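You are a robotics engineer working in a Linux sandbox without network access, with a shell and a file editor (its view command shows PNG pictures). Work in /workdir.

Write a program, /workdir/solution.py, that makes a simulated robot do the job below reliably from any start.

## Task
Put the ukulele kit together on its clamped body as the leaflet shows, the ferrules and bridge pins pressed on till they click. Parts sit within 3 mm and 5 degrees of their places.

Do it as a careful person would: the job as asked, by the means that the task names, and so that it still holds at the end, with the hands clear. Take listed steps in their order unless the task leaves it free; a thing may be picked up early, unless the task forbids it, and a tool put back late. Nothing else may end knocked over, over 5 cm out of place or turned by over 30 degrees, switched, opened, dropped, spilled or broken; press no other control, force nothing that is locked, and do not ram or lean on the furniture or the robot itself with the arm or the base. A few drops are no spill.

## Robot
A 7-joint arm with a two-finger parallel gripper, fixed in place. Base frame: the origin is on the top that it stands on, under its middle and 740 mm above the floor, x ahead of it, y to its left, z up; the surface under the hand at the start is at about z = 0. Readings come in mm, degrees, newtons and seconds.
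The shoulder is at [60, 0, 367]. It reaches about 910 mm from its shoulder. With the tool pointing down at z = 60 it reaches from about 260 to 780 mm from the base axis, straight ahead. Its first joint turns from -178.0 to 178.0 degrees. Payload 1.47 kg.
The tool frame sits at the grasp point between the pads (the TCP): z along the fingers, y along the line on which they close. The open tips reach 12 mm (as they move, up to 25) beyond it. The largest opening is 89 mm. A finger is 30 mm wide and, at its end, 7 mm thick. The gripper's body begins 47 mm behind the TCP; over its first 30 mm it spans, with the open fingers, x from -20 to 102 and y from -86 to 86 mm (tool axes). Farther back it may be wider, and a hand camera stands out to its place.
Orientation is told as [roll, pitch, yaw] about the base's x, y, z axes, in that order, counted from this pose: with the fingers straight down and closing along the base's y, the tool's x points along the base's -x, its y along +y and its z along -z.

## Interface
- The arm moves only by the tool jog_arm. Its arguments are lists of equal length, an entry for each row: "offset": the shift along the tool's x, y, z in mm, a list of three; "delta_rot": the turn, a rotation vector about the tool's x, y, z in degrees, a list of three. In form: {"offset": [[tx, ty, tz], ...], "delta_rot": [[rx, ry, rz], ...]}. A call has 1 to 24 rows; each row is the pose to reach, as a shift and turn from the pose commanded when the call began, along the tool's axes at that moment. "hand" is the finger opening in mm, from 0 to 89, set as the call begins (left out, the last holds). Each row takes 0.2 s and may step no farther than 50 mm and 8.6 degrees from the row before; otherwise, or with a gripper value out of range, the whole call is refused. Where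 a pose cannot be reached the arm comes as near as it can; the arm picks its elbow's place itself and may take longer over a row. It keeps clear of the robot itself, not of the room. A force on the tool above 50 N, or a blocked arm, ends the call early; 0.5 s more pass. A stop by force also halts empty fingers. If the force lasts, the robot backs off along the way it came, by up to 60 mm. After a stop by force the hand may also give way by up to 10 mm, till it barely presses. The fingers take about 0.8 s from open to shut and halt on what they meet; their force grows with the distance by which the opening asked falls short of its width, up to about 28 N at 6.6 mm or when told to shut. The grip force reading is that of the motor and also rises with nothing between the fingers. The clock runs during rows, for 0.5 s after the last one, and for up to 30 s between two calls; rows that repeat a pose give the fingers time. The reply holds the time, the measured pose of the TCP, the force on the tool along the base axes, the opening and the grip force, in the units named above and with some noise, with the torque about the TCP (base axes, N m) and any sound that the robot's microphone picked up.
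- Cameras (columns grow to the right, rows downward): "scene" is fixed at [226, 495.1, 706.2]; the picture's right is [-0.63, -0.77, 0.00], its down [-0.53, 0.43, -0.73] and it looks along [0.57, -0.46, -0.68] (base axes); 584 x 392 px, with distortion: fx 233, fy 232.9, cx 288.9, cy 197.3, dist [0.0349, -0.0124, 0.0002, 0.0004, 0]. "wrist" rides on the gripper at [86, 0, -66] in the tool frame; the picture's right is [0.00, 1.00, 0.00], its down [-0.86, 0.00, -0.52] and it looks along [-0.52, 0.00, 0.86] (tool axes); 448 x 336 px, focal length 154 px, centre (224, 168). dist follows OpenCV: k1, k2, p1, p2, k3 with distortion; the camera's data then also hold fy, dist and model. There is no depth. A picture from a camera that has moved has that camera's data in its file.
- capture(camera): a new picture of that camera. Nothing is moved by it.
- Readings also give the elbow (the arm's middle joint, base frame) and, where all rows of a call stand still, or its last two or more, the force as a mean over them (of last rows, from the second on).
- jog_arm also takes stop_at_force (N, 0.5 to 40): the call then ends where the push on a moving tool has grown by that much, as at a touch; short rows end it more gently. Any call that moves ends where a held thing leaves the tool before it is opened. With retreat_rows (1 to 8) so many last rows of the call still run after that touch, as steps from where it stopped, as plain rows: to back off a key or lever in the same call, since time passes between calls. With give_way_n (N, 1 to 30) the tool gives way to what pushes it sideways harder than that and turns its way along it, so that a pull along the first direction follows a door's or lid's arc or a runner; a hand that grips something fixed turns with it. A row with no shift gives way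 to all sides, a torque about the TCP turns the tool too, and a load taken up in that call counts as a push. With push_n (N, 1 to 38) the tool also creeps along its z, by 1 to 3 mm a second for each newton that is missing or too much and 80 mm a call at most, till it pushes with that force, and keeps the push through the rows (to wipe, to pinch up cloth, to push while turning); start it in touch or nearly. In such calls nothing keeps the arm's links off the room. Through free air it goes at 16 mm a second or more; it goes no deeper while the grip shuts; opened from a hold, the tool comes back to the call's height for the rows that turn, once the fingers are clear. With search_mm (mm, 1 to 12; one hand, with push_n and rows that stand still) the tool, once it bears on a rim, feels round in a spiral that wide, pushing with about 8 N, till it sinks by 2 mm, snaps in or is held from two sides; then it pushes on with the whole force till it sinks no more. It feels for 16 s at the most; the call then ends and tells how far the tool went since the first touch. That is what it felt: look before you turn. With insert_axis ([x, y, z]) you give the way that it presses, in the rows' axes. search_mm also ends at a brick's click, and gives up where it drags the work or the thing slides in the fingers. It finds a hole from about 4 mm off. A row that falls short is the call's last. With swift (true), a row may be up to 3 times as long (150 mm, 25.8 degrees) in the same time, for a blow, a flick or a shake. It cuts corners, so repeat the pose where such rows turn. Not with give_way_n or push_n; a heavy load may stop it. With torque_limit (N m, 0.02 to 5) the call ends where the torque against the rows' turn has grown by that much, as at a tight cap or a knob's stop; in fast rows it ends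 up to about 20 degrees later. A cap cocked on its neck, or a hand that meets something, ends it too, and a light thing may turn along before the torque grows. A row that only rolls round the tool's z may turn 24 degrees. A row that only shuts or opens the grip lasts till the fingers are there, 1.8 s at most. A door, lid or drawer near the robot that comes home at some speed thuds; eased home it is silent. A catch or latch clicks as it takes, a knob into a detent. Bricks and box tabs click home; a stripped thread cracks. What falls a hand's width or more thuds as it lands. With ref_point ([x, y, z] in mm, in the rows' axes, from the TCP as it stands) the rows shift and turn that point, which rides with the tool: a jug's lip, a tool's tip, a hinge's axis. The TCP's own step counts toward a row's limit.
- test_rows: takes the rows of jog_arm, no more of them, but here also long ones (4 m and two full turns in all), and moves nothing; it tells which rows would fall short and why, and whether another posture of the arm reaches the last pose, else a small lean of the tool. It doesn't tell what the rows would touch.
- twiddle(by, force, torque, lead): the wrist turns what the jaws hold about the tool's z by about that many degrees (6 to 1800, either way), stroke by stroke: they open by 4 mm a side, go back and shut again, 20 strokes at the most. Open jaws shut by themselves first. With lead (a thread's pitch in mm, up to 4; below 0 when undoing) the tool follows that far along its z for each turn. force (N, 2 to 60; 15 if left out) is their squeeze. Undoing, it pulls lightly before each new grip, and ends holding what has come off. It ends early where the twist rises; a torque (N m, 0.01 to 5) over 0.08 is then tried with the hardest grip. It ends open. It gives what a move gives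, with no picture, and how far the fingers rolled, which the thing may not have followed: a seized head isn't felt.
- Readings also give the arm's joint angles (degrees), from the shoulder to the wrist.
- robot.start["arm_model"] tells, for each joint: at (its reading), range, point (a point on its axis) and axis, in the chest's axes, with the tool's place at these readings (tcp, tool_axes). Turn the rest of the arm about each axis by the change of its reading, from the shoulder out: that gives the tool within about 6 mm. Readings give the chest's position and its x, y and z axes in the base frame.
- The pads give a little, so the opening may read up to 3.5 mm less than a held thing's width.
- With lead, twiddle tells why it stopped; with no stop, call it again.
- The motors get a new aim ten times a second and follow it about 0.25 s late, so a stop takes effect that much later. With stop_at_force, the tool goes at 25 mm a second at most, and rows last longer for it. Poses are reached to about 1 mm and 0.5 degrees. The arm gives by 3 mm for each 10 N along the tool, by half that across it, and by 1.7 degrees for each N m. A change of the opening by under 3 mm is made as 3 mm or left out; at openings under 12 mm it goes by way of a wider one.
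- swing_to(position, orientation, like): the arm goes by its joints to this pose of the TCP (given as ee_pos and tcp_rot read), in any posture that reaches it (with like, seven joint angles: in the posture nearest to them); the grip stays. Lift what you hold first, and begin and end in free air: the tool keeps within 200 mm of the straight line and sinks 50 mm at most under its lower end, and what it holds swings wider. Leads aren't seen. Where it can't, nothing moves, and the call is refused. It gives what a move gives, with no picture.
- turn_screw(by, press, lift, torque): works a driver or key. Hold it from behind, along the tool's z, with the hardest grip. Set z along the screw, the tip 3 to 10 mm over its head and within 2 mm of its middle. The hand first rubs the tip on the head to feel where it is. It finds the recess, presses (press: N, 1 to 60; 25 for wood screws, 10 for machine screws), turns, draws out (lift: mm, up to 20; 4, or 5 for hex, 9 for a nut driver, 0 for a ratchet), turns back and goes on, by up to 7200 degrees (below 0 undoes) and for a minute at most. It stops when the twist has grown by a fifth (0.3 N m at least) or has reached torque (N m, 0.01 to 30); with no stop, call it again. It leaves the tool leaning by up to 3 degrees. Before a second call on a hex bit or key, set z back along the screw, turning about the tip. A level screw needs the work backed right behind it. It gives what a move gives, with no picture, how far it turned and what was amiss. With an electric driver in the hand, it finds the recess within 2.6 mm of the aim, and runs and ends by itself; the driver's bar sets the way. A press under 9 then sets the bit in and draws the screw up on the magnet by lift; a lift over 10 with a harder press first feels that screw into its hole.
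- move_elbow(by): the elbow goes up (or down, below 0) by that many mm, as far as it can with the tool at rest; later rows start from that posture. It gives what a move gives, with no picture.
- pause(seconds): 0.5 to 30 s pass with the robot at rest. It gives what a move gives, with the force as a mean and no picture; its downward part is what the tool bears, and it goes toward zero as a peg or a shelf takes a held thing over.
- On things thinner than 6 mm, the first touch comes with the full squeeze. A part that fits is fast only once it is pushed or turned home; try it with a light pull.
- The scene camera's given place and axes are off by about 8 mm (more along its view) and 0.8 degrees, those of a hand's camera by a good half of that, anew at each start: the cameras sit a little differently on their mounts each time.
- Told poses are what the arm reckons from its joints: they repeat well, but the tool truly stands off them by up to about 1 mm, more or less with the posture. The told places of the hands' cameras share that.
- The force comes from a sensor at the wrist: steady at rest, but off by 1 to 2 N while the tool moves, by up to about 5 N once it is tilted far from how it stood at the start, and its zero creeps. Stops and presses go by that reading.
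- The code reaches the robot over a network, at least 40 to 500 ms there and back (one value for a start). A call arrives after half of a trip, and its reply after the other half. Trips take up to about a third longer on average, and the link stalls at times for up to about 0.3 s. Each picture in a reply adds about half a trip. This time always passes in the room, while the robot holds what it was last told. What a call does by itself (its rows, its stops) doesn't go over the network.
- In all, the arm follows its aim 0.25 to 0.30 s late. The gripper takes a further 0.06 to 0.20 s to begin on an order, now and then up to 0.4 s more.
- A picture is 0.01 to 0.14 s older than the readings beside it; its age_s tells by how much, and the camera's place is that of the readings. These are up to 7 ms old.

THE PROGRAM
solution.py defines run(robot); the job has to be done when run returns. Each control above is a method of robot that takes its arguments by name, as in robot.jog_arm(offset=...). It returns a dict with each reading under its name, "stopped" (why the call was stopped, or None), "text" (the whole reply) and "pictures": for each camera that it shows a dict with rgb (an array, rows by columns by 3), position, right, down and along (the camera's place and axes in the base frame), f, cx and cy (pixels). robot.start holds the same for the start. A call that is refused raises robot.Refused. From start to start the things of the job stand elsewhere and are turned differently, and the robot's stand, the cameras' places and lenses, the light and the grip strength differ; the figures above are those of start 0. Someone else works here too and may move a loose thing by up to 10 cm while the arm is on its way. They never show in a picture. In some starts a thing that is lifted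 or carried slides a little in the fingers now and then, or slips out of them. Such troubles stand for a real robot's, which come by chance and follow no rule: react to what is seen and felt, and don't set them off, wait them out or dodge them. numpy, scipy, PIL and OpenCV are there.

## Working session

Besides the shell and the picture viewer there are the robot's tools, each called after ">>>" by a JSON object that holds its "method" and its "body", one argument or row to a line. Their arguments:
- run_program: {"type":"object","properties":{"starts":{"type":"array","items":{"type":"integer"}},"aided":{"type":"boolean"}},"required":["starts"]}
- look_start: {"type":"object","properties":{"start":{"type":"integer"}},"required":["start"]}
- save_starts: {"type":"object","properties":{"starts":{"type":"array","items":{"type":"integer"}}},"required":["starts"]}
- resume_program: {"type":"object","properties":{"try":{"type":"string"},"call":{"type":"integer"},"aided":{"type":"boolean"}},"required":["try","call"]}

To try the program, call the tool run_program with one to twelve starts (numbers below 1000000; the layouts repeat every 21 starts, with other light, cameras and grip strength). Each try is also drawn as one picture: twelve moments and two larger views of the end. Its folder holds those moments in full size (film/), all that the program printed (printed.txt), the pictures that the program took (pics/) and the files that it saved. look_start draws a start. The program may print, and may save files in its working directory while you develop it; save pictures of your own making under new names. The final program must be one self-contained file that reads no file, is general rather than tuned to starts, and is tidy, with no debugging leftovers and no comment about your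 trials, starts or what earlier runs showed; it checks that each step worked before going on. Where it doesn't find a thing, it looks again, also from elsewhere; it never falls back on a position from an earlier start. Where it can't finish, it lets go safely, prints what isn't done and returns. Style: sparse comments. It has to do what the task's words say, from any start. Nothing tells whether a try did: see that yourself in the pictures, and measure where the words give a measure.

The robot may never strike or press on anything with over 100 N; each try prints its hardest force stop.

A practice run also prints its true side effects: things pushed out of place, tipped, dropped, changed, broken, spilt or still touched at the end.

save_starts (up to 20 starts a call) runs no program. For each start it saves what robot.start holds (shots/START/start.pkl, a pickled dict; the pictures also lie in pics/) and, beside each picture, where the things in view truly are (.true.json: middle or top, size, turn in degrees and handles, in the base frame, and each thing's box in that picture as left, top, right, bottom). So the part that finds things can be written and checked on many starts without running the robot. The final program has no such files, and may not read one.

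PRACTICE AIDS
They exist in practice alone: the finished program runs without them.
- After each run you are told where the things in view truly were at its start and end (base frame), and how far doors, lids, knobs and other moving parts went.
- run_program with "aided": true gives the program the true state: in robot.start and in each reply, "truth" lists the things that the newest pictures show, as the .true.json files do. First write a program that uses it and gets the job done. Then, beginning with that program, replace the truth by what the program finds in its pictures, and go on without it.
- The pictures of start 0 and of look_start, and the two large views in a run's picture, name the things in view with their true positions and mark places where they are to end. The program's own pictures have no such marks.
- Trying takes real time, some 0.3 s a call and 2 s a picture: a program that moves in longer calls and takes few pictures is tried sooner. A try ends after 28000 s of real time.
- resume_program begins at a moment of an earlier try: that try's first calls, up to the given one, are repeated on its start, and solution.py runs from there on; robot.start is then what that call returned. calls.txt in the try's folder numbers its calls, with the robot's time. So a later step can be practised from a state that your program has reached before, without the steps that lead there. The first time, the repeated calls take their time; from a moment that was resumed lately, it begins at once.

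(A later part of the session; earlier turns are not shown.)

```bash
cd /workdir && cat src/p1_base.py src/p2_kit.py src/p2b_steps.py
```

```text
"""Assembles the soprano ukulele kit in the leaflet's order.

Lengths are in mm and angles in degrees. A pose is a 4 x 4 matrix. Every part has its origin on its
top face. The body's origin is the middle of the sound hole, with x towards the tail.
"""
import functools
import itertools
import math
from collections import namedtuple

import cv2
import numpy as np
from scipy.interpolate import CubicSpline
from scipy.ndimage import gaussian_filter1d, map_coordinates
from scipy.spatial.transform import Rotation

X, Y, Z = np.eye(3)


class Trouble(Exception):
    """A step cannot go on as planned."""


class Dropped(Trouble):
    """The held part has left the fingers."""


class Moved(Trouble):
    """A thing is not where it was believed to be."""


class Missing(Trouble):
    """A search has found nothing."""


class Unreachable(Trouble):
    """The arm finds no way to a pose."""


# ---------------------------------------------------------------- poses

def at(x=0.0, y=0.0, z=0.0, yaw=0.0):
    pose = turn(Z * yaw)
    pose[:3, 3] = x, y, z
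    return pose


def turn(rotvec):
    pose = np.eye(4)
    pose[:3, :3] = cv2.Rodrigues(np.radians(np.asarray(rotvec, float)))[0]
    return pose


def twist(six):
    return at(*six[:3]) @ turn(six[3:6])


def inv(pose):
    out = np.eye(4)
    out[:3, :3] = pose[:3, :3].T
    out[:3, 3] = -pose[:3, 3] @ pose[:3, :3]
    return out


def apply(pose, points):
    return np.asarray(points, float) @ pose[:3, :3].T + pose[:3, 3]


def rotvec_of(pose):
    return Rotation.from_matrix(pose[:3, :3]).as_rotvec(degrees=True)


def yaw_of(pose):
    return np.degrees(np.arctan2(pose[1, 0] - pose[0, 1], pose[0, 0] + pose[1, 1]))


def tilt_of(pose):
    return np.degrees(np.arccos(np.clip(pose[2, 2], -1, 1)))


def levelled(pose):
    return at(*pose[:3, 3], yaw_of(pose))


def level_about(pose, point):
    return at(*apply(pose, point), yaw_of(pose)) @ at(*-np.array(point, float))


def gap(a, b):
    """Distance and angle between two poses."""
    step = inv(a) @ b
    return np.linalg.norm(step[:3, 3]), np.linalg.norm(rotvec_of(step))


def wrap(angle):
    return (angle + 180) % 360 - 180


def unit(v):
    return v / np.maximum(np.linalg.norm(v, axis=-1, keepdims=True), 1e-9)


def ramp(value, low, high):
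    return np.clip((value - low) / (high - low), 0, 1)


Box = namedtuple("Box", "pose half")


def box(x, y, z, pose=np.eye(4)):
    spans = np.array([x, y, z], float)
    return Box(pose @ at(*spans.mean(1)), np.abs(spans[:, 1] - spans[:, 0]) / 2)


def moved(pose, boxes):
    return [Box(pose @ b.pose, b.half) for b in boxes]


def box_distance(boxes, points):
    """Signed distance from each point to the nearest box."""
    nearest = np.full(len(points), np.inf)
    for b in boxes:
        out = np.abs((points - b.pose[:3, 3]) @ b.pose[:3, :3]) - b.half
        nearest = np.minimum(nearest, np.linalg.norm(np.maximum(out, 0), axis=1) + np.minimum(out.max(1), 0))
    return nearest


def hidden_by(boxes, eye, points):
    hidden = np.zeros(len(points), bool)
    for b in boxes:
        start = apply(inv(b.pose), eye)
        way = apply(inv(b.pose), points) - start + 1e-9
        near, far = (-b.half - start) / way, (b.half - start) / way
        enter, leave = np.minimum(near, far).max(1), np.maximum(near, far).min(1)
        hidden |= (enter < leave) & (enter < 1) & (leave > 0)
    return hidden


# ---------------------------------------------------------------- the gripper

DOWN = turn(Y * 180)


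def tip_depth(opening):
    """How far the fingertips reach beyond the TCP."""
    return np.interp(opening, [0, 8, 20, 30, 40, 60, 75, 89], [24.7, 25.2, 25.5, 25.2, 24.3, 21.0, 17.2, 12.3])


def hand_boxes(opening, grow=0.0):
    tip, half = tip_depth(opening), opening / 2
    boxes = [box((-21, 21), (-52, 52), (-77, -47))]
    for side in (1, -1):
        boxes += [box((-15, 15), (side * half, side * (half + 7)), (tip - 22, tip)),
                  box((-15, 15), (side * half, side * (half + 14)), (tip - 40, tip - 22)),
                  box((-15, 15), (side * half, side * (half + 27)), (tip - 50, tip - 40)),
                  box((-13, 13), (side * half, side * (half + 38)), (tip - 80, tip - 50))]
    return [Box(b.pose, b.half + grow) for b in boxes]


# ---------------------------------------------------------------- edge models of the kit

EITHER, DARKER, LIGHTER = 0, 1, -1
# An edge sample lies between a face and a wall. It shows where just one of them is turned to the
# camera; a rim shows whenever its face does. A radius makes it the flank of a cylinder.
EDGE = np.dtype([("point", float, 3), ("along", float, 3), ("face", float, 3), ("wall", float, 3),
                 ("beyond", int), ("rim", bool), ("radius", float)])


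def edges(point, along, wall, face=Z, beyond=EITHER, rim=False, radius=0.0):
    out = np.zeros(len(point), EDGE)
    for name, value in zip(EDGE.names, (point, along, face, wall, beyond, rim, radius)):
        out[name] = value
    return out


def join(*groups):
    return np.concatenate(groups)


def mirrored(*groups):
    half = join(*groups)
    other = half.copy()
    for name in ("point", "along", "face", "wall"):
        other[name][:, 1] *= -1
    return join(half, other)


def placed(pose, group):
    out = group.copy()
    out["point"] = apply(pose, group["point"])
    for name in ("along", "face", "wall"):
        out[name] = group[name] @ pose[:3, :3].T
    return out


def line(a, b, step):
    a, b = np.array(a, float), np.array(b, float)
    length = np.linalg.norm(b - a)
    end = min(0.3, 1.5 / length)
    return a + np.outer(np.linspace(end, 1 - end, max(2, int(length / step))), b - a)


def path(corners, z=0.0, step=3.0, **kind):
    """Level edges with the part on their left."""
    out = []
    for a, b in zip(corners, corners[1:]):
        along = unit(np.array([b[0] - a[0], b[1] - a[1], 0.0]))
        out.append(edges(line((*a, z), (*b, z), step), along, np.cross(along, Z), **kind))
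    return join(*out)


def oblong(x0, x1, half):
    return [(x0, -half), (x1, -half), (x1, half), (x0, half), (x0, -half)]


def disc(radius, count=24):
    angle = np.linspace(0, 2 * np.pi, count + 1)
    return radius * np.c_[np.cos(angle), np.sin(angle)]


def ring(x, y, z, radius, count, inward=False, **kind):
    out = np.c_[disc(1, count)[:-1], np.zeros(count)]
    return edges(out * radius + (x, y, z), np.cross(Z, out), -out if inward else out, **kind)


def hole(x, y, z, radius, count=12):
    return ring(x, y, z, radius, count, inward=True, beyond=DARKER, rim=True)


def flanks(x, y, heights, radius, **kind):
    points = [(x, y, z) for z in heights]
    return join(*(edges(points, Z, X, radius=side * radius, **kind) for side in (1, -1)))


def peg(x, y, heights, radius, count=12, **kind):
    low, high = heights
    return join(ring(x, y, high, radius, count, **kind), ring(x, y, low, radius, count, face=-Z, **kind),
                flanks(x, y, np.linspace(low, high, 6)[1:-1], radius, **kind))


def lathe(profile, count=16):
    """The outline of a turned part; its (radius, z) profile runs from the top down."""
    profile = np.array(profile, float)
    normals = unit(np.diff(profile, axis=0))[:, ::-1] * (-1, 1)
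    out = np.c_[disc(1, count)[:-1], np.zeros(count)]
    groups = [edges(out * r + Z * z, np.cross(Z, out), out * b[0] + Z * b[1], face=out * a[0] + Z * a[1])
              for (r, z), a, b in zip(profile[1:-1], normals, normals[1:])]
    for a, b, normal in zip(profile, profile[1:], normals):
        if normal[0] > 0.95:
            groups += [flanks(0, 0, [z], r) for r, z in np.linspace(a, b, int((a[1] - b[1]) / 1.5) + 2)[1:-1]]
    return join(*groups)


def block(half_x, half_y, height, step, **kind):
    corners = oblong(-half_x, half_x, half_y)
    uprights = [edges(line((x, y, 0), (x, y, -height), step), Z, np.sign(y) * Y, face=np.sign(x) * X, **kind)
                for x, y in corners[:4]]
    return join(path(corners, 0, step, **kind), path(corners, -height, step, face=-Z, **kind), *uprights)


def body_outline():
    """Half of the soundboard's outline, from the tail to the mortise."""
    angles = [0, 8, 16, 25, 33, 41, 50, 60, 72, 85, 100, 115, 128, 138, 146, 153, 160, 167, 174, 180]
    radii = [117.4, 118.2, 119.9, 121.8, 121.5, 118.1, 110.0, 97.7, 79.8, 64.0, 55.6, 56.9, 68.3, 91.9,
             109.1, 117.2, 120.0, 120.1, 119.4, 118.9]
    angle = np.arange(0.5, 174, 1.5)
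    radius = CubicSpline(angles, radii, bc_type="clamped")(angle)
    return np.c_[47 + radius * np.cos(np.radians(angle)), radius * np.sin(np.radians(angle))]


def both_sides(half):
    return np.r_[half, np.array(half)[::-1] * (1, -1)]


def body_edges():
    points = np.pad(body_outline(), ((0, 0), (0, 1)))
    along = unit(np.gradient(points, axis=0))
    return mirrored(edges(points, along, np.cross(along, Z), beyond=DARKER, rim=True))


def body_boxes():
    corners = body_outline()[np.r_[0:115:7, 115]]
    boxes = [box((-71, 163), (-18, 18), (-66, 0)), box((-62, 155), (-49, 49), (-66, 0)),
             box((68, 140), (-66, 66), (-66, 0))]
    for side, (a, b) in itertools.product((1, -1), zip(corners, corners[1:])):
        frame = at(a[0], side * a[1], 0, side * np.degrees(np.arctan2(*(b - a)[::-1])))
        boxes.append(box((0, np.linalg.norm(b - a)), (-side, side * 30), (-66, 0), frame))
    return boxes


# ---------------------------------------------------------------- the parts

# The pads meet the part at x, y and reach depth below its top. The camera is on the side of yaw, and the
# pads' middle lies aside of the part in that direction. A lean tips the camera up; with two leans, the
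# part is taken at the first and let go at the second, so that it tips over.
Grip = namedtuple("Grip", "x y depth yaw width aside cost leans", defaults=(0, 0, None))
# outline is the footprint for the coarse search and lies_at the height of the origin in the kit.
# The part is the same again after a turn of symmetry. Spare grips only serve to move it to a better place.
Part = namedtuple("Part", "name edges outline tone lies_at boxes symmetry grips spare swing",
                  defaults=(360, (), (), None))
# A fallen part swings upright about its pivot between the pads, while its contact point bears on the
# soundboard's edge, or that far below it. With a lean, the hand starts out leaning over the body.
Swing = namedtuple("Swing", "pivot contact below lean", defaults=(0, 0))
ALL_ROUND = range(0, 360, 30)


def both_ways(x, y, depth, yaw, width, cost=0):
    return [Grip(x, y, depth, yaw + half, width, 0, cost) for half in (0, 180)]


MORTISE = mirrored(path([(-72.5, 7.42), (-55.02, 11.46), (-55.02, 0)], step=2, beyond=DARKER, rim=True))
SOUND_HOLE = hole(0, 0, 0, 22.9, 40)
BODY_DOWELS = join(*(flanks(107.1, y, np.arange(1, 6, 0.7), 2.5) for y in (34, -34)))
BODY = Part("body", join(body_edges(), MORTISE, SOUND_HOLE), both_sides(body_outline()), "spruce", 65.7, body_boxes())
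JIG = [box((-70, 177), (-91, 91), (-66, -56.7)), box((-375, -70), (-40, 40), (-66, -56.7)),
       box((8, 42), (-87, 87), (-66, -35)), box((-372, -350), (-32, 32), (-66, -18))]

POSTS = [(x, y) for x in (-263.6, -221.5) for y in (17.1, -17.1)]
HEAD_TOP, POST_TOP = -7.0, 8.2
HEAD_HALF = [(-185, 19), (-197.3, 28), (-287.5, 31), (-296.5, 23), (-296.5, 0)]
HEAD = join(mirrored(path(HEAD_HALF, HEAD_TOP, 2.5)),
            *(ring(x, y, POST_TOP, 2.25, 10, beyond=DARKER, rim=True) for x, y in POSTS))
SHAFT = join(mirrored(path([(0, 21.5), (-178, 17.4)])),
             *(peg(x, 0, (0, 3), 2.45, 16, beyond=DARKER) for x in (-26.3, -126.3)))
HEEL = mirrored(path([(17, 0), (17, 11), (0, 7), (0, 21.5)], step=2))
NECK = Part("neck", join(HEAD, SHAFT, HEEL), both_sides([(17, 11), (0, 7), (0, 21.5), (-178, 17.4)] + HEAD_HALF),
            "mahogany", 46.1,
            [box((0, 17), (-11, 11), (-40, 0)), box((-30, 0), (-21, 21), (-40, 0)),
             box((-185, -30), (-19, 19), (-20, 0)), box((-297, -185), (-30, 30), (-20, HEAD_TOP)),
             box((-275, -210), (-49, 49), (-30, -20)),
             *(box((x - 2.5, x + 2.5), (y - 2.5, y + 2.5), (HEAD_TOP, POST_TOP)) for x, y in POSTS)],
            360, [Grip(-105, 0, 12, 0, 38.7), Grip(-105, 0, 12, 180, 38.7, cost=6)])

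BOARD_CORNERS = [(-104.5, -17.5), (104.5, -22.4), (104.5, 22.4), (-104.5, 17.5), (-104.5, -17.5)]
BOARD_HOLES = join(hole(-58.6, 0, 0, 2.65, 16), hole(41.4, 0, 0, 2.65, 16))
FRETS = join(*(path([(x + 0.7 * side, -15 * side), (x + 0.7 * side, 15 * side)], 0.9, 6, beyond=DARKER, rim=True)
               for x in 240.5 - 345 * 2 ** (-np.arange(1, 16) / 12) for side in (1, -1)))
FRETBOARD = Part("fretboard", join(path(BOARD_CORNERS), BOARD_HOLES, FRETS), BOARD_CORNERS, "rosewood", 16.6,
                 [box((-104, 104), (-21, 21), (-4.5, 0))], 360, both_ways(-8.6, 0, 3.7, 0, 40),
                 both_ways(-55, 0, 3.7, 0, 37.5) + both_ways(55, 0, 3.7, 0, 42.5))

PIN_HOLES = [(7.0, y) for y in (21, 7, -7, -21)]
SLOT = path(oblong(-9.35, -5.6, 27.5)[::-1], step=2.5, beyond=DARKER, rim=True)
BRIDGE = Part("bridge", join(path(oblong(-15, 15, 42)), hole(0, 34, 0, 2.77), hole(0, -34, 0, 2.77), SLOT,
                             *(hole(x, y, 0, 2.2, 10) for x, y in PIN_HOLES)),
              oblong(-15, 15, 42), "rosewood", 9.0, [box((-15, 15), (-42, 42), (-9, 0))],
              360, both_ways(0, 0, 7.5, 90, 29.5) + both_ways(0, 0, 7.5, 0, 84, 3),
              both_ways(0, 33, 7.5, 90, 29.5) + both_ways(0, -33, 7.5, 90, 29.5))

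ROSETTE = Part("rosette", join(ring(0, 0, 0, 26.85, 60), ring(0, 0, -5, 26.85, 60, face=-Z)), disc(27), "maple",
               11.6, [box((-25, 25), (-10, 10), (-11.6, 0), at(yaw=yaw)) for yaw in range(0, 180, 45)],
               30, both_ways(0, 0, 4, 0, 53.8))

NUT = Part("nut", block(2.95, 17.45, 10.2, 1.5), oblong(-2.95, 2.95, 17.45), "bone", 10.2,
           [box((-3, 3), (-17.5, 17.5), (-10.2, 0))], 180, both_ways(0, 0, 4.5, 90, 5.9),
           both_ways(0, 12, 6, 90, 5.9) + both_ways(0, 0, 6, 0, 34.9))
SADDLE = Part("saddle", block(1.5, 26.9, 12, 1.5), oblong(-1.5, 1.5, 26.9), "bone", 12.0,
              [box((-1.5, 1.5), (-27, 27), (-12, 0))], 180,
              [Grip(0, 0, 5.3, 0, 53.8, -7), Grip(0, 0, 5.3, 180, 53.8, 7), *both_ways(0, 0, 5.3, 0, 53.8, 2)],
              both_ways(0, 0, 7, 90, 3) + both_ways(0, 23, 6, 90, 3))
FERRULE_SHELL = join(lathe([(0, 0), (5.3, 0), (5.95, -1.2), (5.95, -7.5)], 20), lathe([(6.8, -8), (6.8, -9), (0, -9)], 20))
FERRULE = Part("ferrule", join(FERRULE_SHELL, hole(0, 0, 0, 3, 16)), disc(6.3), "brass", 9.0,
               [box((-6.2, 6.2), (-6.2, 6.2), (-9, 0))], 15, [Grip(0, 0, 6.8, yaw, 13.2) for yaw in ALL_ROUND])
PIN = Part("bridge pin", join(lathe([(0, 0), (2.9, 0), (4, -1.5), (4, -9)]), hole(0, 0, 0, 1.5, 8),
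                              lathe([(2, -13), (2, -17.3), (1.4, -18.3), (0, -18.3)])),
           disc(4.15), "bone", 18.5, [box((-4, 4), (-4, 4), (-9.5, 0)), box((-1.5, 1.5), (-1.5, 1.5), (-18.5, -9.5))],
           15, [Grip(0, 0, 7, 90, 8.3, -8), Grip(0, 0, 7, 270, 8.3, 8)])

INSET = path(oblong(46, 108, 36), 3.3, beyond=LIGHTER)
HOLDER = Part("parts holder", join(path(oblong(-114, 114, 42)), INSET), oblong(-114, 114, 42), "beech", 13.0,
              [box((-114, 114), (-42, 42), (-13, 0)), box((46, 108), (-36, 36), (0, 3.3))])
IN_HOLDER = {"ferrule": [at(x, y, 9.1) for x in (-18, 18) for y in (20, -20)],
             "bridge pin": [at(x, y, 10.3) for x in (-58, -94) for y in (20, -20)],
             "nut": [at(58, 0, 10.2)], "saddle": [at(96, 0, 12)]}
# The neck and the fretboard lie on rests, which stay behind.
RESTS = {"neck": [box((-305, 22), (-25, 25), (-46, -40)), box((-305, -255), (-25, 25), (-40, -18))],
         "fretboard": [box((-75, 75), (-16, 16), (-16.6, -4.6))]}


def middle_of(part):
    return np.r_[(np.min(part.outline, 0) + np.max(part.outline, 0)) / 2, 0]


def length_of(part):
    return np.ptp(part.outline, axis=0).max()


def depth_of(part):
    return max(np.abs(b.pose[2, :3]) @ b.half - b.pose[2, 3] for b in part.boxes)


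def side_lie(part):
    """The upright part's frame as seen from the fallen one's, whose x runs from its top to its foot."""
    return at(z=-np.max(part.outline, 0)[0]) @ turn(Y * -90)


def fallen(part, grips, swing=None):
    thickness, width = np.ptp(part.outline, axis=0)
    height = depth_of(part)
    spare = (both_ways(part.boxes[0].half[2], 0, thickness - 0.4, 0, width)
             + both_ways(height / 2, 0, thickness - 0.4, 90, height, 1))
    return Part(part.name, placed(side_lie(part), part.edges), oblong(0, height, width / 2), part.tone, thickness,
                moved(side_lie(part), part.boxes), 360, grips, spare, swing)


FALLEN = {lie.name: lie for lie in (
    fallen(FERRULE._replace(edges=FERRULE_SHELL),
           [Grip(4.5, 0, 11.8, 180, 13.2, -3, 0, (-16, 34)), Grip(4.5, 0, 11.8, 0, 13.2, 5, 1, (20, -30))]),
    fallen(PIN, [Grip(3.25, 0, 7.9, 180, 8.3, 11.75)], Swing((3, 0, -4.15), (15, 0, 1), 6, 45)),
    fallen(NUT, [Grip(8.6, 0, 4, 0, 34.9, 13.4), Grip(8.6, 0, 4, 180, 34.9, -13.4),
                 *(Grip(5.1, 0, 5.6, yaw, 34.9, -9, 20, (-33, 40)) for yaw in (0, 180))],
           Swing((8.6, 0, -2), (-7, 0, -3.9))),
    fallen(SADDLE, [Grip(10, 0, 2.8, 0, 53.8, 13), Grip(10, 0, 2.8, 180, 53.8, -13)],
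           Swing((10, 0, -1.4), (-8, 0, -1.6))))}
UPSIDE_DOWN = FERRULE._replace(edges=join(placed(at(z=-9) @ turn(X * 180), FERRULE_SHELL), hole(0, 0, 0, 3, 16)),
                               grips=[Grip(0, 0, 8.3, 0, 13.2, -6, 0, (-28, 38))], spare=FERRULE.grips[:1])


def any_grips(part):
    """Grips that will do to move the part to a better place."""
    plain = [grip for grip in part.grips if not grip.leans and part.swing is None]
    return [grip._replace(aside=aside, cost=grip.cost + abs(aside) / 10)
            for grip in [*plain[:2 if part.symmetry < 30 else None], *part.spare] for aside in (0, 11, -11)]


def body_rims():
    """Frames on the soundboard's edge where it bulges most, with x pointing outwards."""
    points = body_outline()
    along = np.gradient(points, axis=0)
    rims = [(*points[k], np.degrees(np.arctan2(-along[k, 0], along[k, 1]))) for k in (18, 22, 26, 30, 96, 99, 102)]
    return [at(x, side * y, 0, side * yaw) for x, y, yaw in rims for side in (1, -1)]


def tool_for(grip, lean=0.0):
    """The tool's pose in the part's frame, or None if the pads would pass over the part."""
    tool = at(yaw=grip.yaw + 180) @ turn(Y * lean) @ DOWN
    tip = tip_depth(grip.width)
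    along = -grip.aside if grip.aside else -np.clip(0.6 * lean, -9, 9)
    tool[:3, 3] = np.array([grip.x, grip.y, 0]) - apply(tool, (along, 0, tip))
    overhang = -apply(tool, [(15, 0, tip), (-15, 0, tip)])[:, 2].min()
    if overhang > 0.65 * grip.depth > 0 or grip.depth <= 0 and overhang > 2.5:
        return None
    return at(z=overhang - grip.depth) @ tool


# ---------------------------------------------------------------- the leaflet's steps

# The seat is told in the frame of the base, where the socket's edges show it. The part meets the base
# at entry above the seat, and is in once it is below loose. peek is the tool's shift that bares the
# socket, and rim the one that puts the part beside it. With presses the fingertips push it home.
Step = namedtuple("Step", "name part base seat socket entry loose peek rim presses clicks", defaults=(False,))


def leaflet():
    steps = [Step("neck", NECK, "body", at(-72.6), BODY.edges, 40, 6, (40, 55), None, both_ways(-4, 0, 0, 0, 0))]
    for k, (x, y) in enumerate(POSTS):
        steps.append(Step(f"ferrule {k + 1}", FERRULE, "neck", at(x, y, HEAD_TOP + 9), HEAD, POST_TOP - HEAD_TOP, 7,
                          (-60, 0), (0, 5), [Grip(0, 0, 0, yaw, 9) for yaw in ALL_ROUND], True))
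    steps += [
        Step("fretboard", FRETBOARD, "neck", at(-67.7, 0, 4.5), NECK.edges, 4, 2, (0, 50), None,
             both_ways(-8.6, 0, -1.2, 0, 0)),
        Step("nut", NUT, "fretboard", at(-107.7, 0, 5.7), FRETBOARD.edges, 4.5, 2, (-60, 0), (0, 5),
             both_ways(0, 0, 0, 90, 0)),
        Step("rosette", ROSETTE, "body", at(0, 0, 5), BODY.edges, 6.6, 3, (-70, 0), (0, 5), both_ways(0, 0, 0, 0, 0)),
        Step("bridge", BRIDGE, "body", at(107.1, 0, 9), join(BODY.edges, BODY_DOWELS), 8, 3, (0, 40), None,
             both_ways(0, 0, 0, 90, 0))]
    for k, (x, y) in enumerate(PIN_HOLES):
        steps.append(Step(f"bridge pin {k + 1}", PIN, "bridge", at(x, y, 9.5), BRIDGE.edges, 9, 7.3, (-60, 0), (0, 5),
                          [grip._replace(depth=0, width=0) for grip in PIN.grips], True))
    steps.append(Step("saddle", SADDLE, "bridge", at(-7.47, 0, 6.5), BRIDGE.edges, 5.5, 3, (-60, 0), (6, 0),
                      both_ways(-2, 0, 0, 90, 0)))
    return steps
```

```bash
cd /workdir && cat src/p5_job.py
```

```text
# ---------------------------------------------------------------- the bench

# Behind the jig stand the leaflet, leaning back, a mug and the wall.
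BACKDROP = [box((-440, 178), (0, 200), (-20, 300), at(0, 175, -66) @ turn(X * -27)),
            box((370, 520), (280, 430), (-66, 34)), box((-1000, 1000), (430, 600), (-66, 1200))]
SURVEY_SPOTS = [(270, 40), (-120, -50), (-400, -30), (80, -170), (-280, -210), (-560, -90), (420, -120), (0, 130)]


class Bench:
    """Knows where things are, and looks for them."""

    def __init__(self, robot):
        self.robot = robot
        self.arm = Arm(robot)
        self.where = {}
        self.stock = {}
        self.last_seen = {}
        self.fixtures = OWN_BOXES
        self.load = []

    @property
    def body(self):
        return self.pose_of("body")

    def thing(self, name):
        """The part as it lies, and its pose."""
        if name in self.stock:
            part, slot = self.stock[name]
            return part, self.pose_of(HOLDER.name) @ slot
        return self.where[name]

    def pose_of(self, name):
        return self.thing(name)[1]

    def forget(self, name, place):
        self.where.pop(name, None)
        self.stock.pop(name, None)
        self.last_seen[name] = place

    def solids(self, without=None):
        names = [*self.where, *(self.stock if HOLDER.name in self.where else ())]
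        things = [self.thing(name) for name in names if name != without]
        return [b for part, pose in things for b in moved(pose, part.boxes)]

    def obstacles(self, without=None):
        return self.solids(without) + self.fixtures

    def points(self):
        hand = hand_cloud(self.arm.width)
        return np.r_[hand, cloud(self.load)] if self.load else hand

    def travel(self, goal):
        self.arm.travel(goal, self.obstacles(), self.points())

    def screened(self, views, name):
        """The views, told what may hide the named thing."""
        for view in views:
            load = [Box(view.tool @ b.pose, b.half + 2) for b in self.load] if view.hand else []
            view.blockers = view.hand + load + self.solids(name) + OWN_BOXES
        return views

    def visit(self, options, room=10.0):
        """Goes to the cheapest of the (cost, tool pose) options that is clear and within reach."""
        here, boxes, points = self.arm.here(), self.obstacles(), self.points()
        ranked = sorted(((cost + strain(pose) + abs(polar(pose)[3] - here[3]) / 200, k)
                         for k, (cost, pose) in enumerate(options)))
        clear = (options[k][1] for cost, k in ranked if cost < np.inf and clearance(boxes, points, options[k][1]) > room)
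        for pose in itertools.islice(clear, 12):
            try:
                if self.arm.can_follow(self.arm.route(pose, boxes, points)):
                    self.travel(pose)
                    return True
            except Unreachable:
                continue
        return False

    def overlook(self, target, distance, earlier=(), pitch=12):
        """A picture of the target from about that far, and from another side than the earlier ones."""
        options, mount = [], self.arm.mount
        screens = OWN_BOXES + (moved(self.body, BODY.boxes) if "body" in self.where else [])
        around = target + 6 * Z + np.pad(disc(distance / 8, 6), ((0, 0), (0, 1)))
        for yaw, lean in itertools.product(range(0, 360, 20), (25, 12, 0, -15, -30)):
            tool = at(yaw=yaw) @ turn(Y * lean) @ DOWN
            tool[:3, 3] = target - apply(tool @ mount, distance * unit(np.array([0, -0.25, 1])))
            eye = apply(tool, mount[:3, 3])
            alike = sum(np.exp(-np.sum((eye - view.pose[:3, 3]) ** 2) / (0.6 * distance) ** 2) for view in earlier)
            options.append((abs(lean - pitch) / 15 + 6 * hidden_by(screens, eye, around).mean() + 4 * alike, tool))
        return [self.arm.look()] if self.visit(options, min(25, distance / 12)) else []

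    def look_round(self, target, distance, count):
        views = []
        for _ in range(count):
            views += self.overlook(target, distance, views)
        return views

    def find_body(self):
        views = [View(self.robot.start["pictures"]["scene"])]
        for spot in ((330, 0), (300, -350), (300, 350), None):
            for _, pose in candidates(BODY, views, at(350, 0, BODY.lies_at), (500, 850), cell=3, count=3, margin=12):
                fit = refine(BODY.edges, views, pose, (10, 10, 5, 0.5, 0.5, 5))
                if fit.share > 0.7 and fit.count > 100:
                    self.note_body(at(*fit.pose[:2, 3], BODY.lies_at, yaw_of(fit.pose)))
                    return
            if spot:
                views = (self.overlook(np.array([*spot, 0.0]), 480)
                         or [View(self.robot.capture(camera="scene")["pictures"]["scene"])])
        raise Trouble("the ukulele's body was not found")

    def note_body(self, pose):
        self.where["body"] = BODY, pose
        self.fixtures = OWN_BOXES + moved(pose, JIG + BACKDROP)

    def calibrate(self):
        """Measures how the hand camera sits on its mount, from views of the body all round."""
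        middle = polar(self.body @ at(40, 0, 125) @ DOWN)
        middle[1] = np.clip(middle[1], 250, 620)
        rolls = [(50, 0), (115, 25), (180, 0), (180, -25), (245, 25), (310, 0)]
        views = []
        for roll, pitch in rolls[::1 if self.arm.here()[3] < 180 else -1]:
            options = [(k, at(z=rise) @ unpolar([*middle[:3], roll + aside, 0, pitch * share]))
                       for k, (share, rise, aside) in enumerate(itertools.product((1, 0.5), (0, 40), (0, -20, 20)))]
            if self.visit(options, 15):
                views.append(self.arm.look())
        if len(views) < 3:
            raise Trouble("the body could not be seen from enough sides")
        rough = self.body
        for view in self.screened(views, "body"):
            _, guess = candidates(BODY, [view], self.body, (200, 140), count=1)[0]
            fit = refine(BODY.edges, [view], guess, (8, 8, 5, 0.5, 0.5, 3), WIDE)
            if fit.share > 0.7:
                rough = at(*fit.pose[:2, 3], BODY.lies_at, yaw_of(fit.pose))
                break
        fit = refine(BODY.edges, views, rough, (8, 8, 0.6, 0.15, 0.15, 3), (12, 10) + WIDE, calibrate=True)
        if fit.share < 0.7:
            raise Trouble("the hand camera could not be calibrated")
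        self.note_body(levelled(fit.pose))
        self.arm.correction = fit.correction
        note("calibrated", fit.share, delta(np.eye(4), fit.correction), fit.pose[:3, 3], yaw_of(fit.pose))  #DEV

    def spot(self, part, views, centre, half, heights=()):
        """Looks for a large part in the given region of the views, and notes where it is."""
        middle, best = middle_of(part), (0, None)
        for height in (part.lies_at, *heights):
            frame = at(*centre[:2], height, yaw_of(self.body))
            for score, pose in candidates(part, self.screened(views, part.name), frame, half):
                seeing = [v for v in views if v.sees(apply(pose, part.edges["point"])).mean() > 0.4]
                seeing = sorted(seeing, key=lambda v: -np.linalg.norm(v.pose[:3, 3] - pose[:3, 3]))
                if score < 0.25 or not seeing:
                    continue
                for flip, slide in itertools.product((0, 180), (0, -4, 4) if part is FRETBOARD else (0,)):
                    guess = pose @ at(*middle, flip) @ at(*(slide * X - middle))
                    fit = measure(part, seeing if heights else seeing[-1:], guess, (5, 4) + FINE, middle)
                    if fit.share > 0.6 and score + fit.share > best[0]:
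                        spin = carving_angle(seeing[-1], fit.pose) if part is ROSETTE else 0
                        best = score + fit.share, fit.pose @ at(yaw=spin), fit.share
            if best[0] and best[2] > 0.8:
                break
        if best[0]:
            self.where[part.name] = part, best[1]
        note("spot", part.name, best[0] and (round(best[0], 2), round(best[2], 2), best[1][:3, 3], round(yaw_of(best[1])), round(tilt_of(best[1]))))  #DEV
        return best[0] > 0

    def survey(self, parts):
        """Looks over the table, from more places while something is missing."""
        views = []
        for count, (x, y) in enumerate(SURVEY_SPOTS):
            views += self.overlook(apply(self.body, (x, y, -65)), 360)
            if count >= 2:
                parts = [p for p in parts if not self.spot(p, views, apply(self.body, (-80, 0, 0)), (640, 400))]
                if not parts:
                    break

    def find_large(self, part):
        """Looks for the part where it was last, and then all over."""
        heights = [level + depth_of(part) for level in (0, 13, 65.7)]
        for attempt in range(2):
            if part.name in self.where:
                self.last_seen[part.name] = apply(self.pose_of(part.name), middle_of(part))
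            if part.name in self.last_seen:
                centre, distance = self.last_seen[part.name], 230 + length_of(part) / 5
                views = self.overlook(centre, distance)
                if views and self.spot(part, views, centre, (140, 140)) and tilt_of(self.pose_of(part.name)) < 1:
                    return
                for further in (0, 90):
                    views += self.overlook(centre, distance + further, views)
                    keep("large" + part.name, views, centre=centre)  #DEV
                    if views and self.spot(part, views, centre, (140 + further,) * 2, heights):
                        return
            if attempt == 0:
                self.survey([part])
        raise Missing(f"the {part.name} was not found")

    def sightings(self, name, tone, views, centre, half):
        """Free places where something small of that tone lies, the clearest and nearest first."""
        boxes, found, levels = self.obstacles(name), [], [0]
        for top in sorted(b.pose[2, 3] + b.half[2] for b in boxes if min(b.half[:2]) > 14):
            if levels[-1] + 2.5 < top < 78:
                levels.append(top)
        for level in levels:
            score = specks(tone, self.screened(views, name), at(*centre[:2], level + 4), (half, half))
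            rows, columns = np.nonzero((score > 0.1) & (score == cv2.dilate(score, np.ones((7, 7)))))
            places = np.c_[centre[0] - half + 2 * columns, centre[1] - half + 2 * rows, level + 4 + 0 * rows]
            borne = box_distance(boxes, places - 5 * Z) < 1 if level else True
            possible = borne & (box_distance(boxes, places) > 1.2)
            merit = score[rows, columns] - np.linalg.norm(places[:, :2] - centre[:2], axis=1) / 2000
            found += zip(merit[possible], places[possible])
        return [place for _, place in sorted(found, key=lambda f: -f[0])]

    def make_out(self, name, part, views, place):
        """Tries each way that the small part can lie there, and notes the best that fits."""
        best = 0.53, None
        for lie in [part] * (part is not PIN) + [FALLEN[part.name]] + [UPSIDE_DOWN] * (part is FERRULE):
            middle, frame = lie.boxes[0].pose[:3, 3] * (1, 1, 0), at(*place[:2], place[2] - 4 + depth_of(lie))
            if length_of(part) > 30:
                lower = at(z=-depth_of(lie) / 2)
                start = inv(lower) @ candidates(lie, views, lower @ frame, (40, 40), 1, 1, 5)[0][1]
                guesses = [start @ at(*middle, yaw) @ at(*-middle) for yaw in (0, -6, 6)]
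            else:
                guesses = [frame @ at(yaw=yaw) @ at(*-middle) for yaw in range(0, lie.symmetry, 20)]
            for guess in guesses:
                fit = refine(lie.edges, views, guess, (3, 3, 0.05, 0.05, 0.05, 10), (4,) + FINE, middle)
                contrasts = np.array([view.contrast(lie.edges, fit.pose, lie.tone) for view in views])
                if (contrasts > 0.18).sum() > 1:
                    merit = (fit.share + fit.close + np.nanmean(contrasts)) / 3
                    if DEV.get("verbose"): note("      ", lie is part, lie is UPSIDE_DOWN, round(yaw_of(fit.pose)), round(merit, 2), round(fit.share, 2), round(fit.close, 2), contrasts)  #DEV
                    best = max(best, (merit, (lie, levelled(fit.pose))), key=lambda option: option[0])
        note("make out", place, best[0], best[1] and (best[1][0] is part, best[1][0] is UPSIDE_DOWN, best[1][1][:3, 3], round(yaw_of(best[1][1]))), truth_near(place)); keep("small" + name, views, place=place, boxes=[tuple(b) for b in self.obstacles(name)], truth=truth_near(place))  #DEV
        if best[1]:
            self.where[name] = best[1]
        return best[1] is not None

    def find_small(self, name, part):
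        """Looks for a stray small part near where it was last, and then all over."""
        if name in self.where:
            self.forget(name, apply(self.pose_of(name), middle_of(self.thing(name)[0])))
        last, tried = self.last_seen[name] * (1, 1, 0), []
        spots = sorted((apply(self.body, (x, y, -65)) for x, y in SURVEY_SPOTS), key=lambda s: np.linalg.norm(s - last))
        for centre, distance in [(last, 220), (last, 300)] + [(spot, 300) for spot in spots]:
            if DEV.get("short") and centre is not last: break  #DEV
            views = self.look_round(centre, distance, 2)
            places = self.sightings(name, part.tone, views, centre, 0.8 * distance) if views else []
            note("sightings", centre, np.array(places[:4]).round().tolist()); keep("wide" + name, views, centre=centre, boxes=[tuple(b) for b in self.obstacles(name)])  #DEV
            for place in places[:3]:
                if any(np.linalg.norm(place - other) < 12 for other in tried):
                    continue
                tried.append(place)
                close = self.look_round(place, 140, 3)
                for near in self.sightings(name, part.tone, close, place, 24)[:2] if close else ():
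                    if self.make_out(name, part, close, near):
                        return
        raise Missing(f"the {name} was not found")
```

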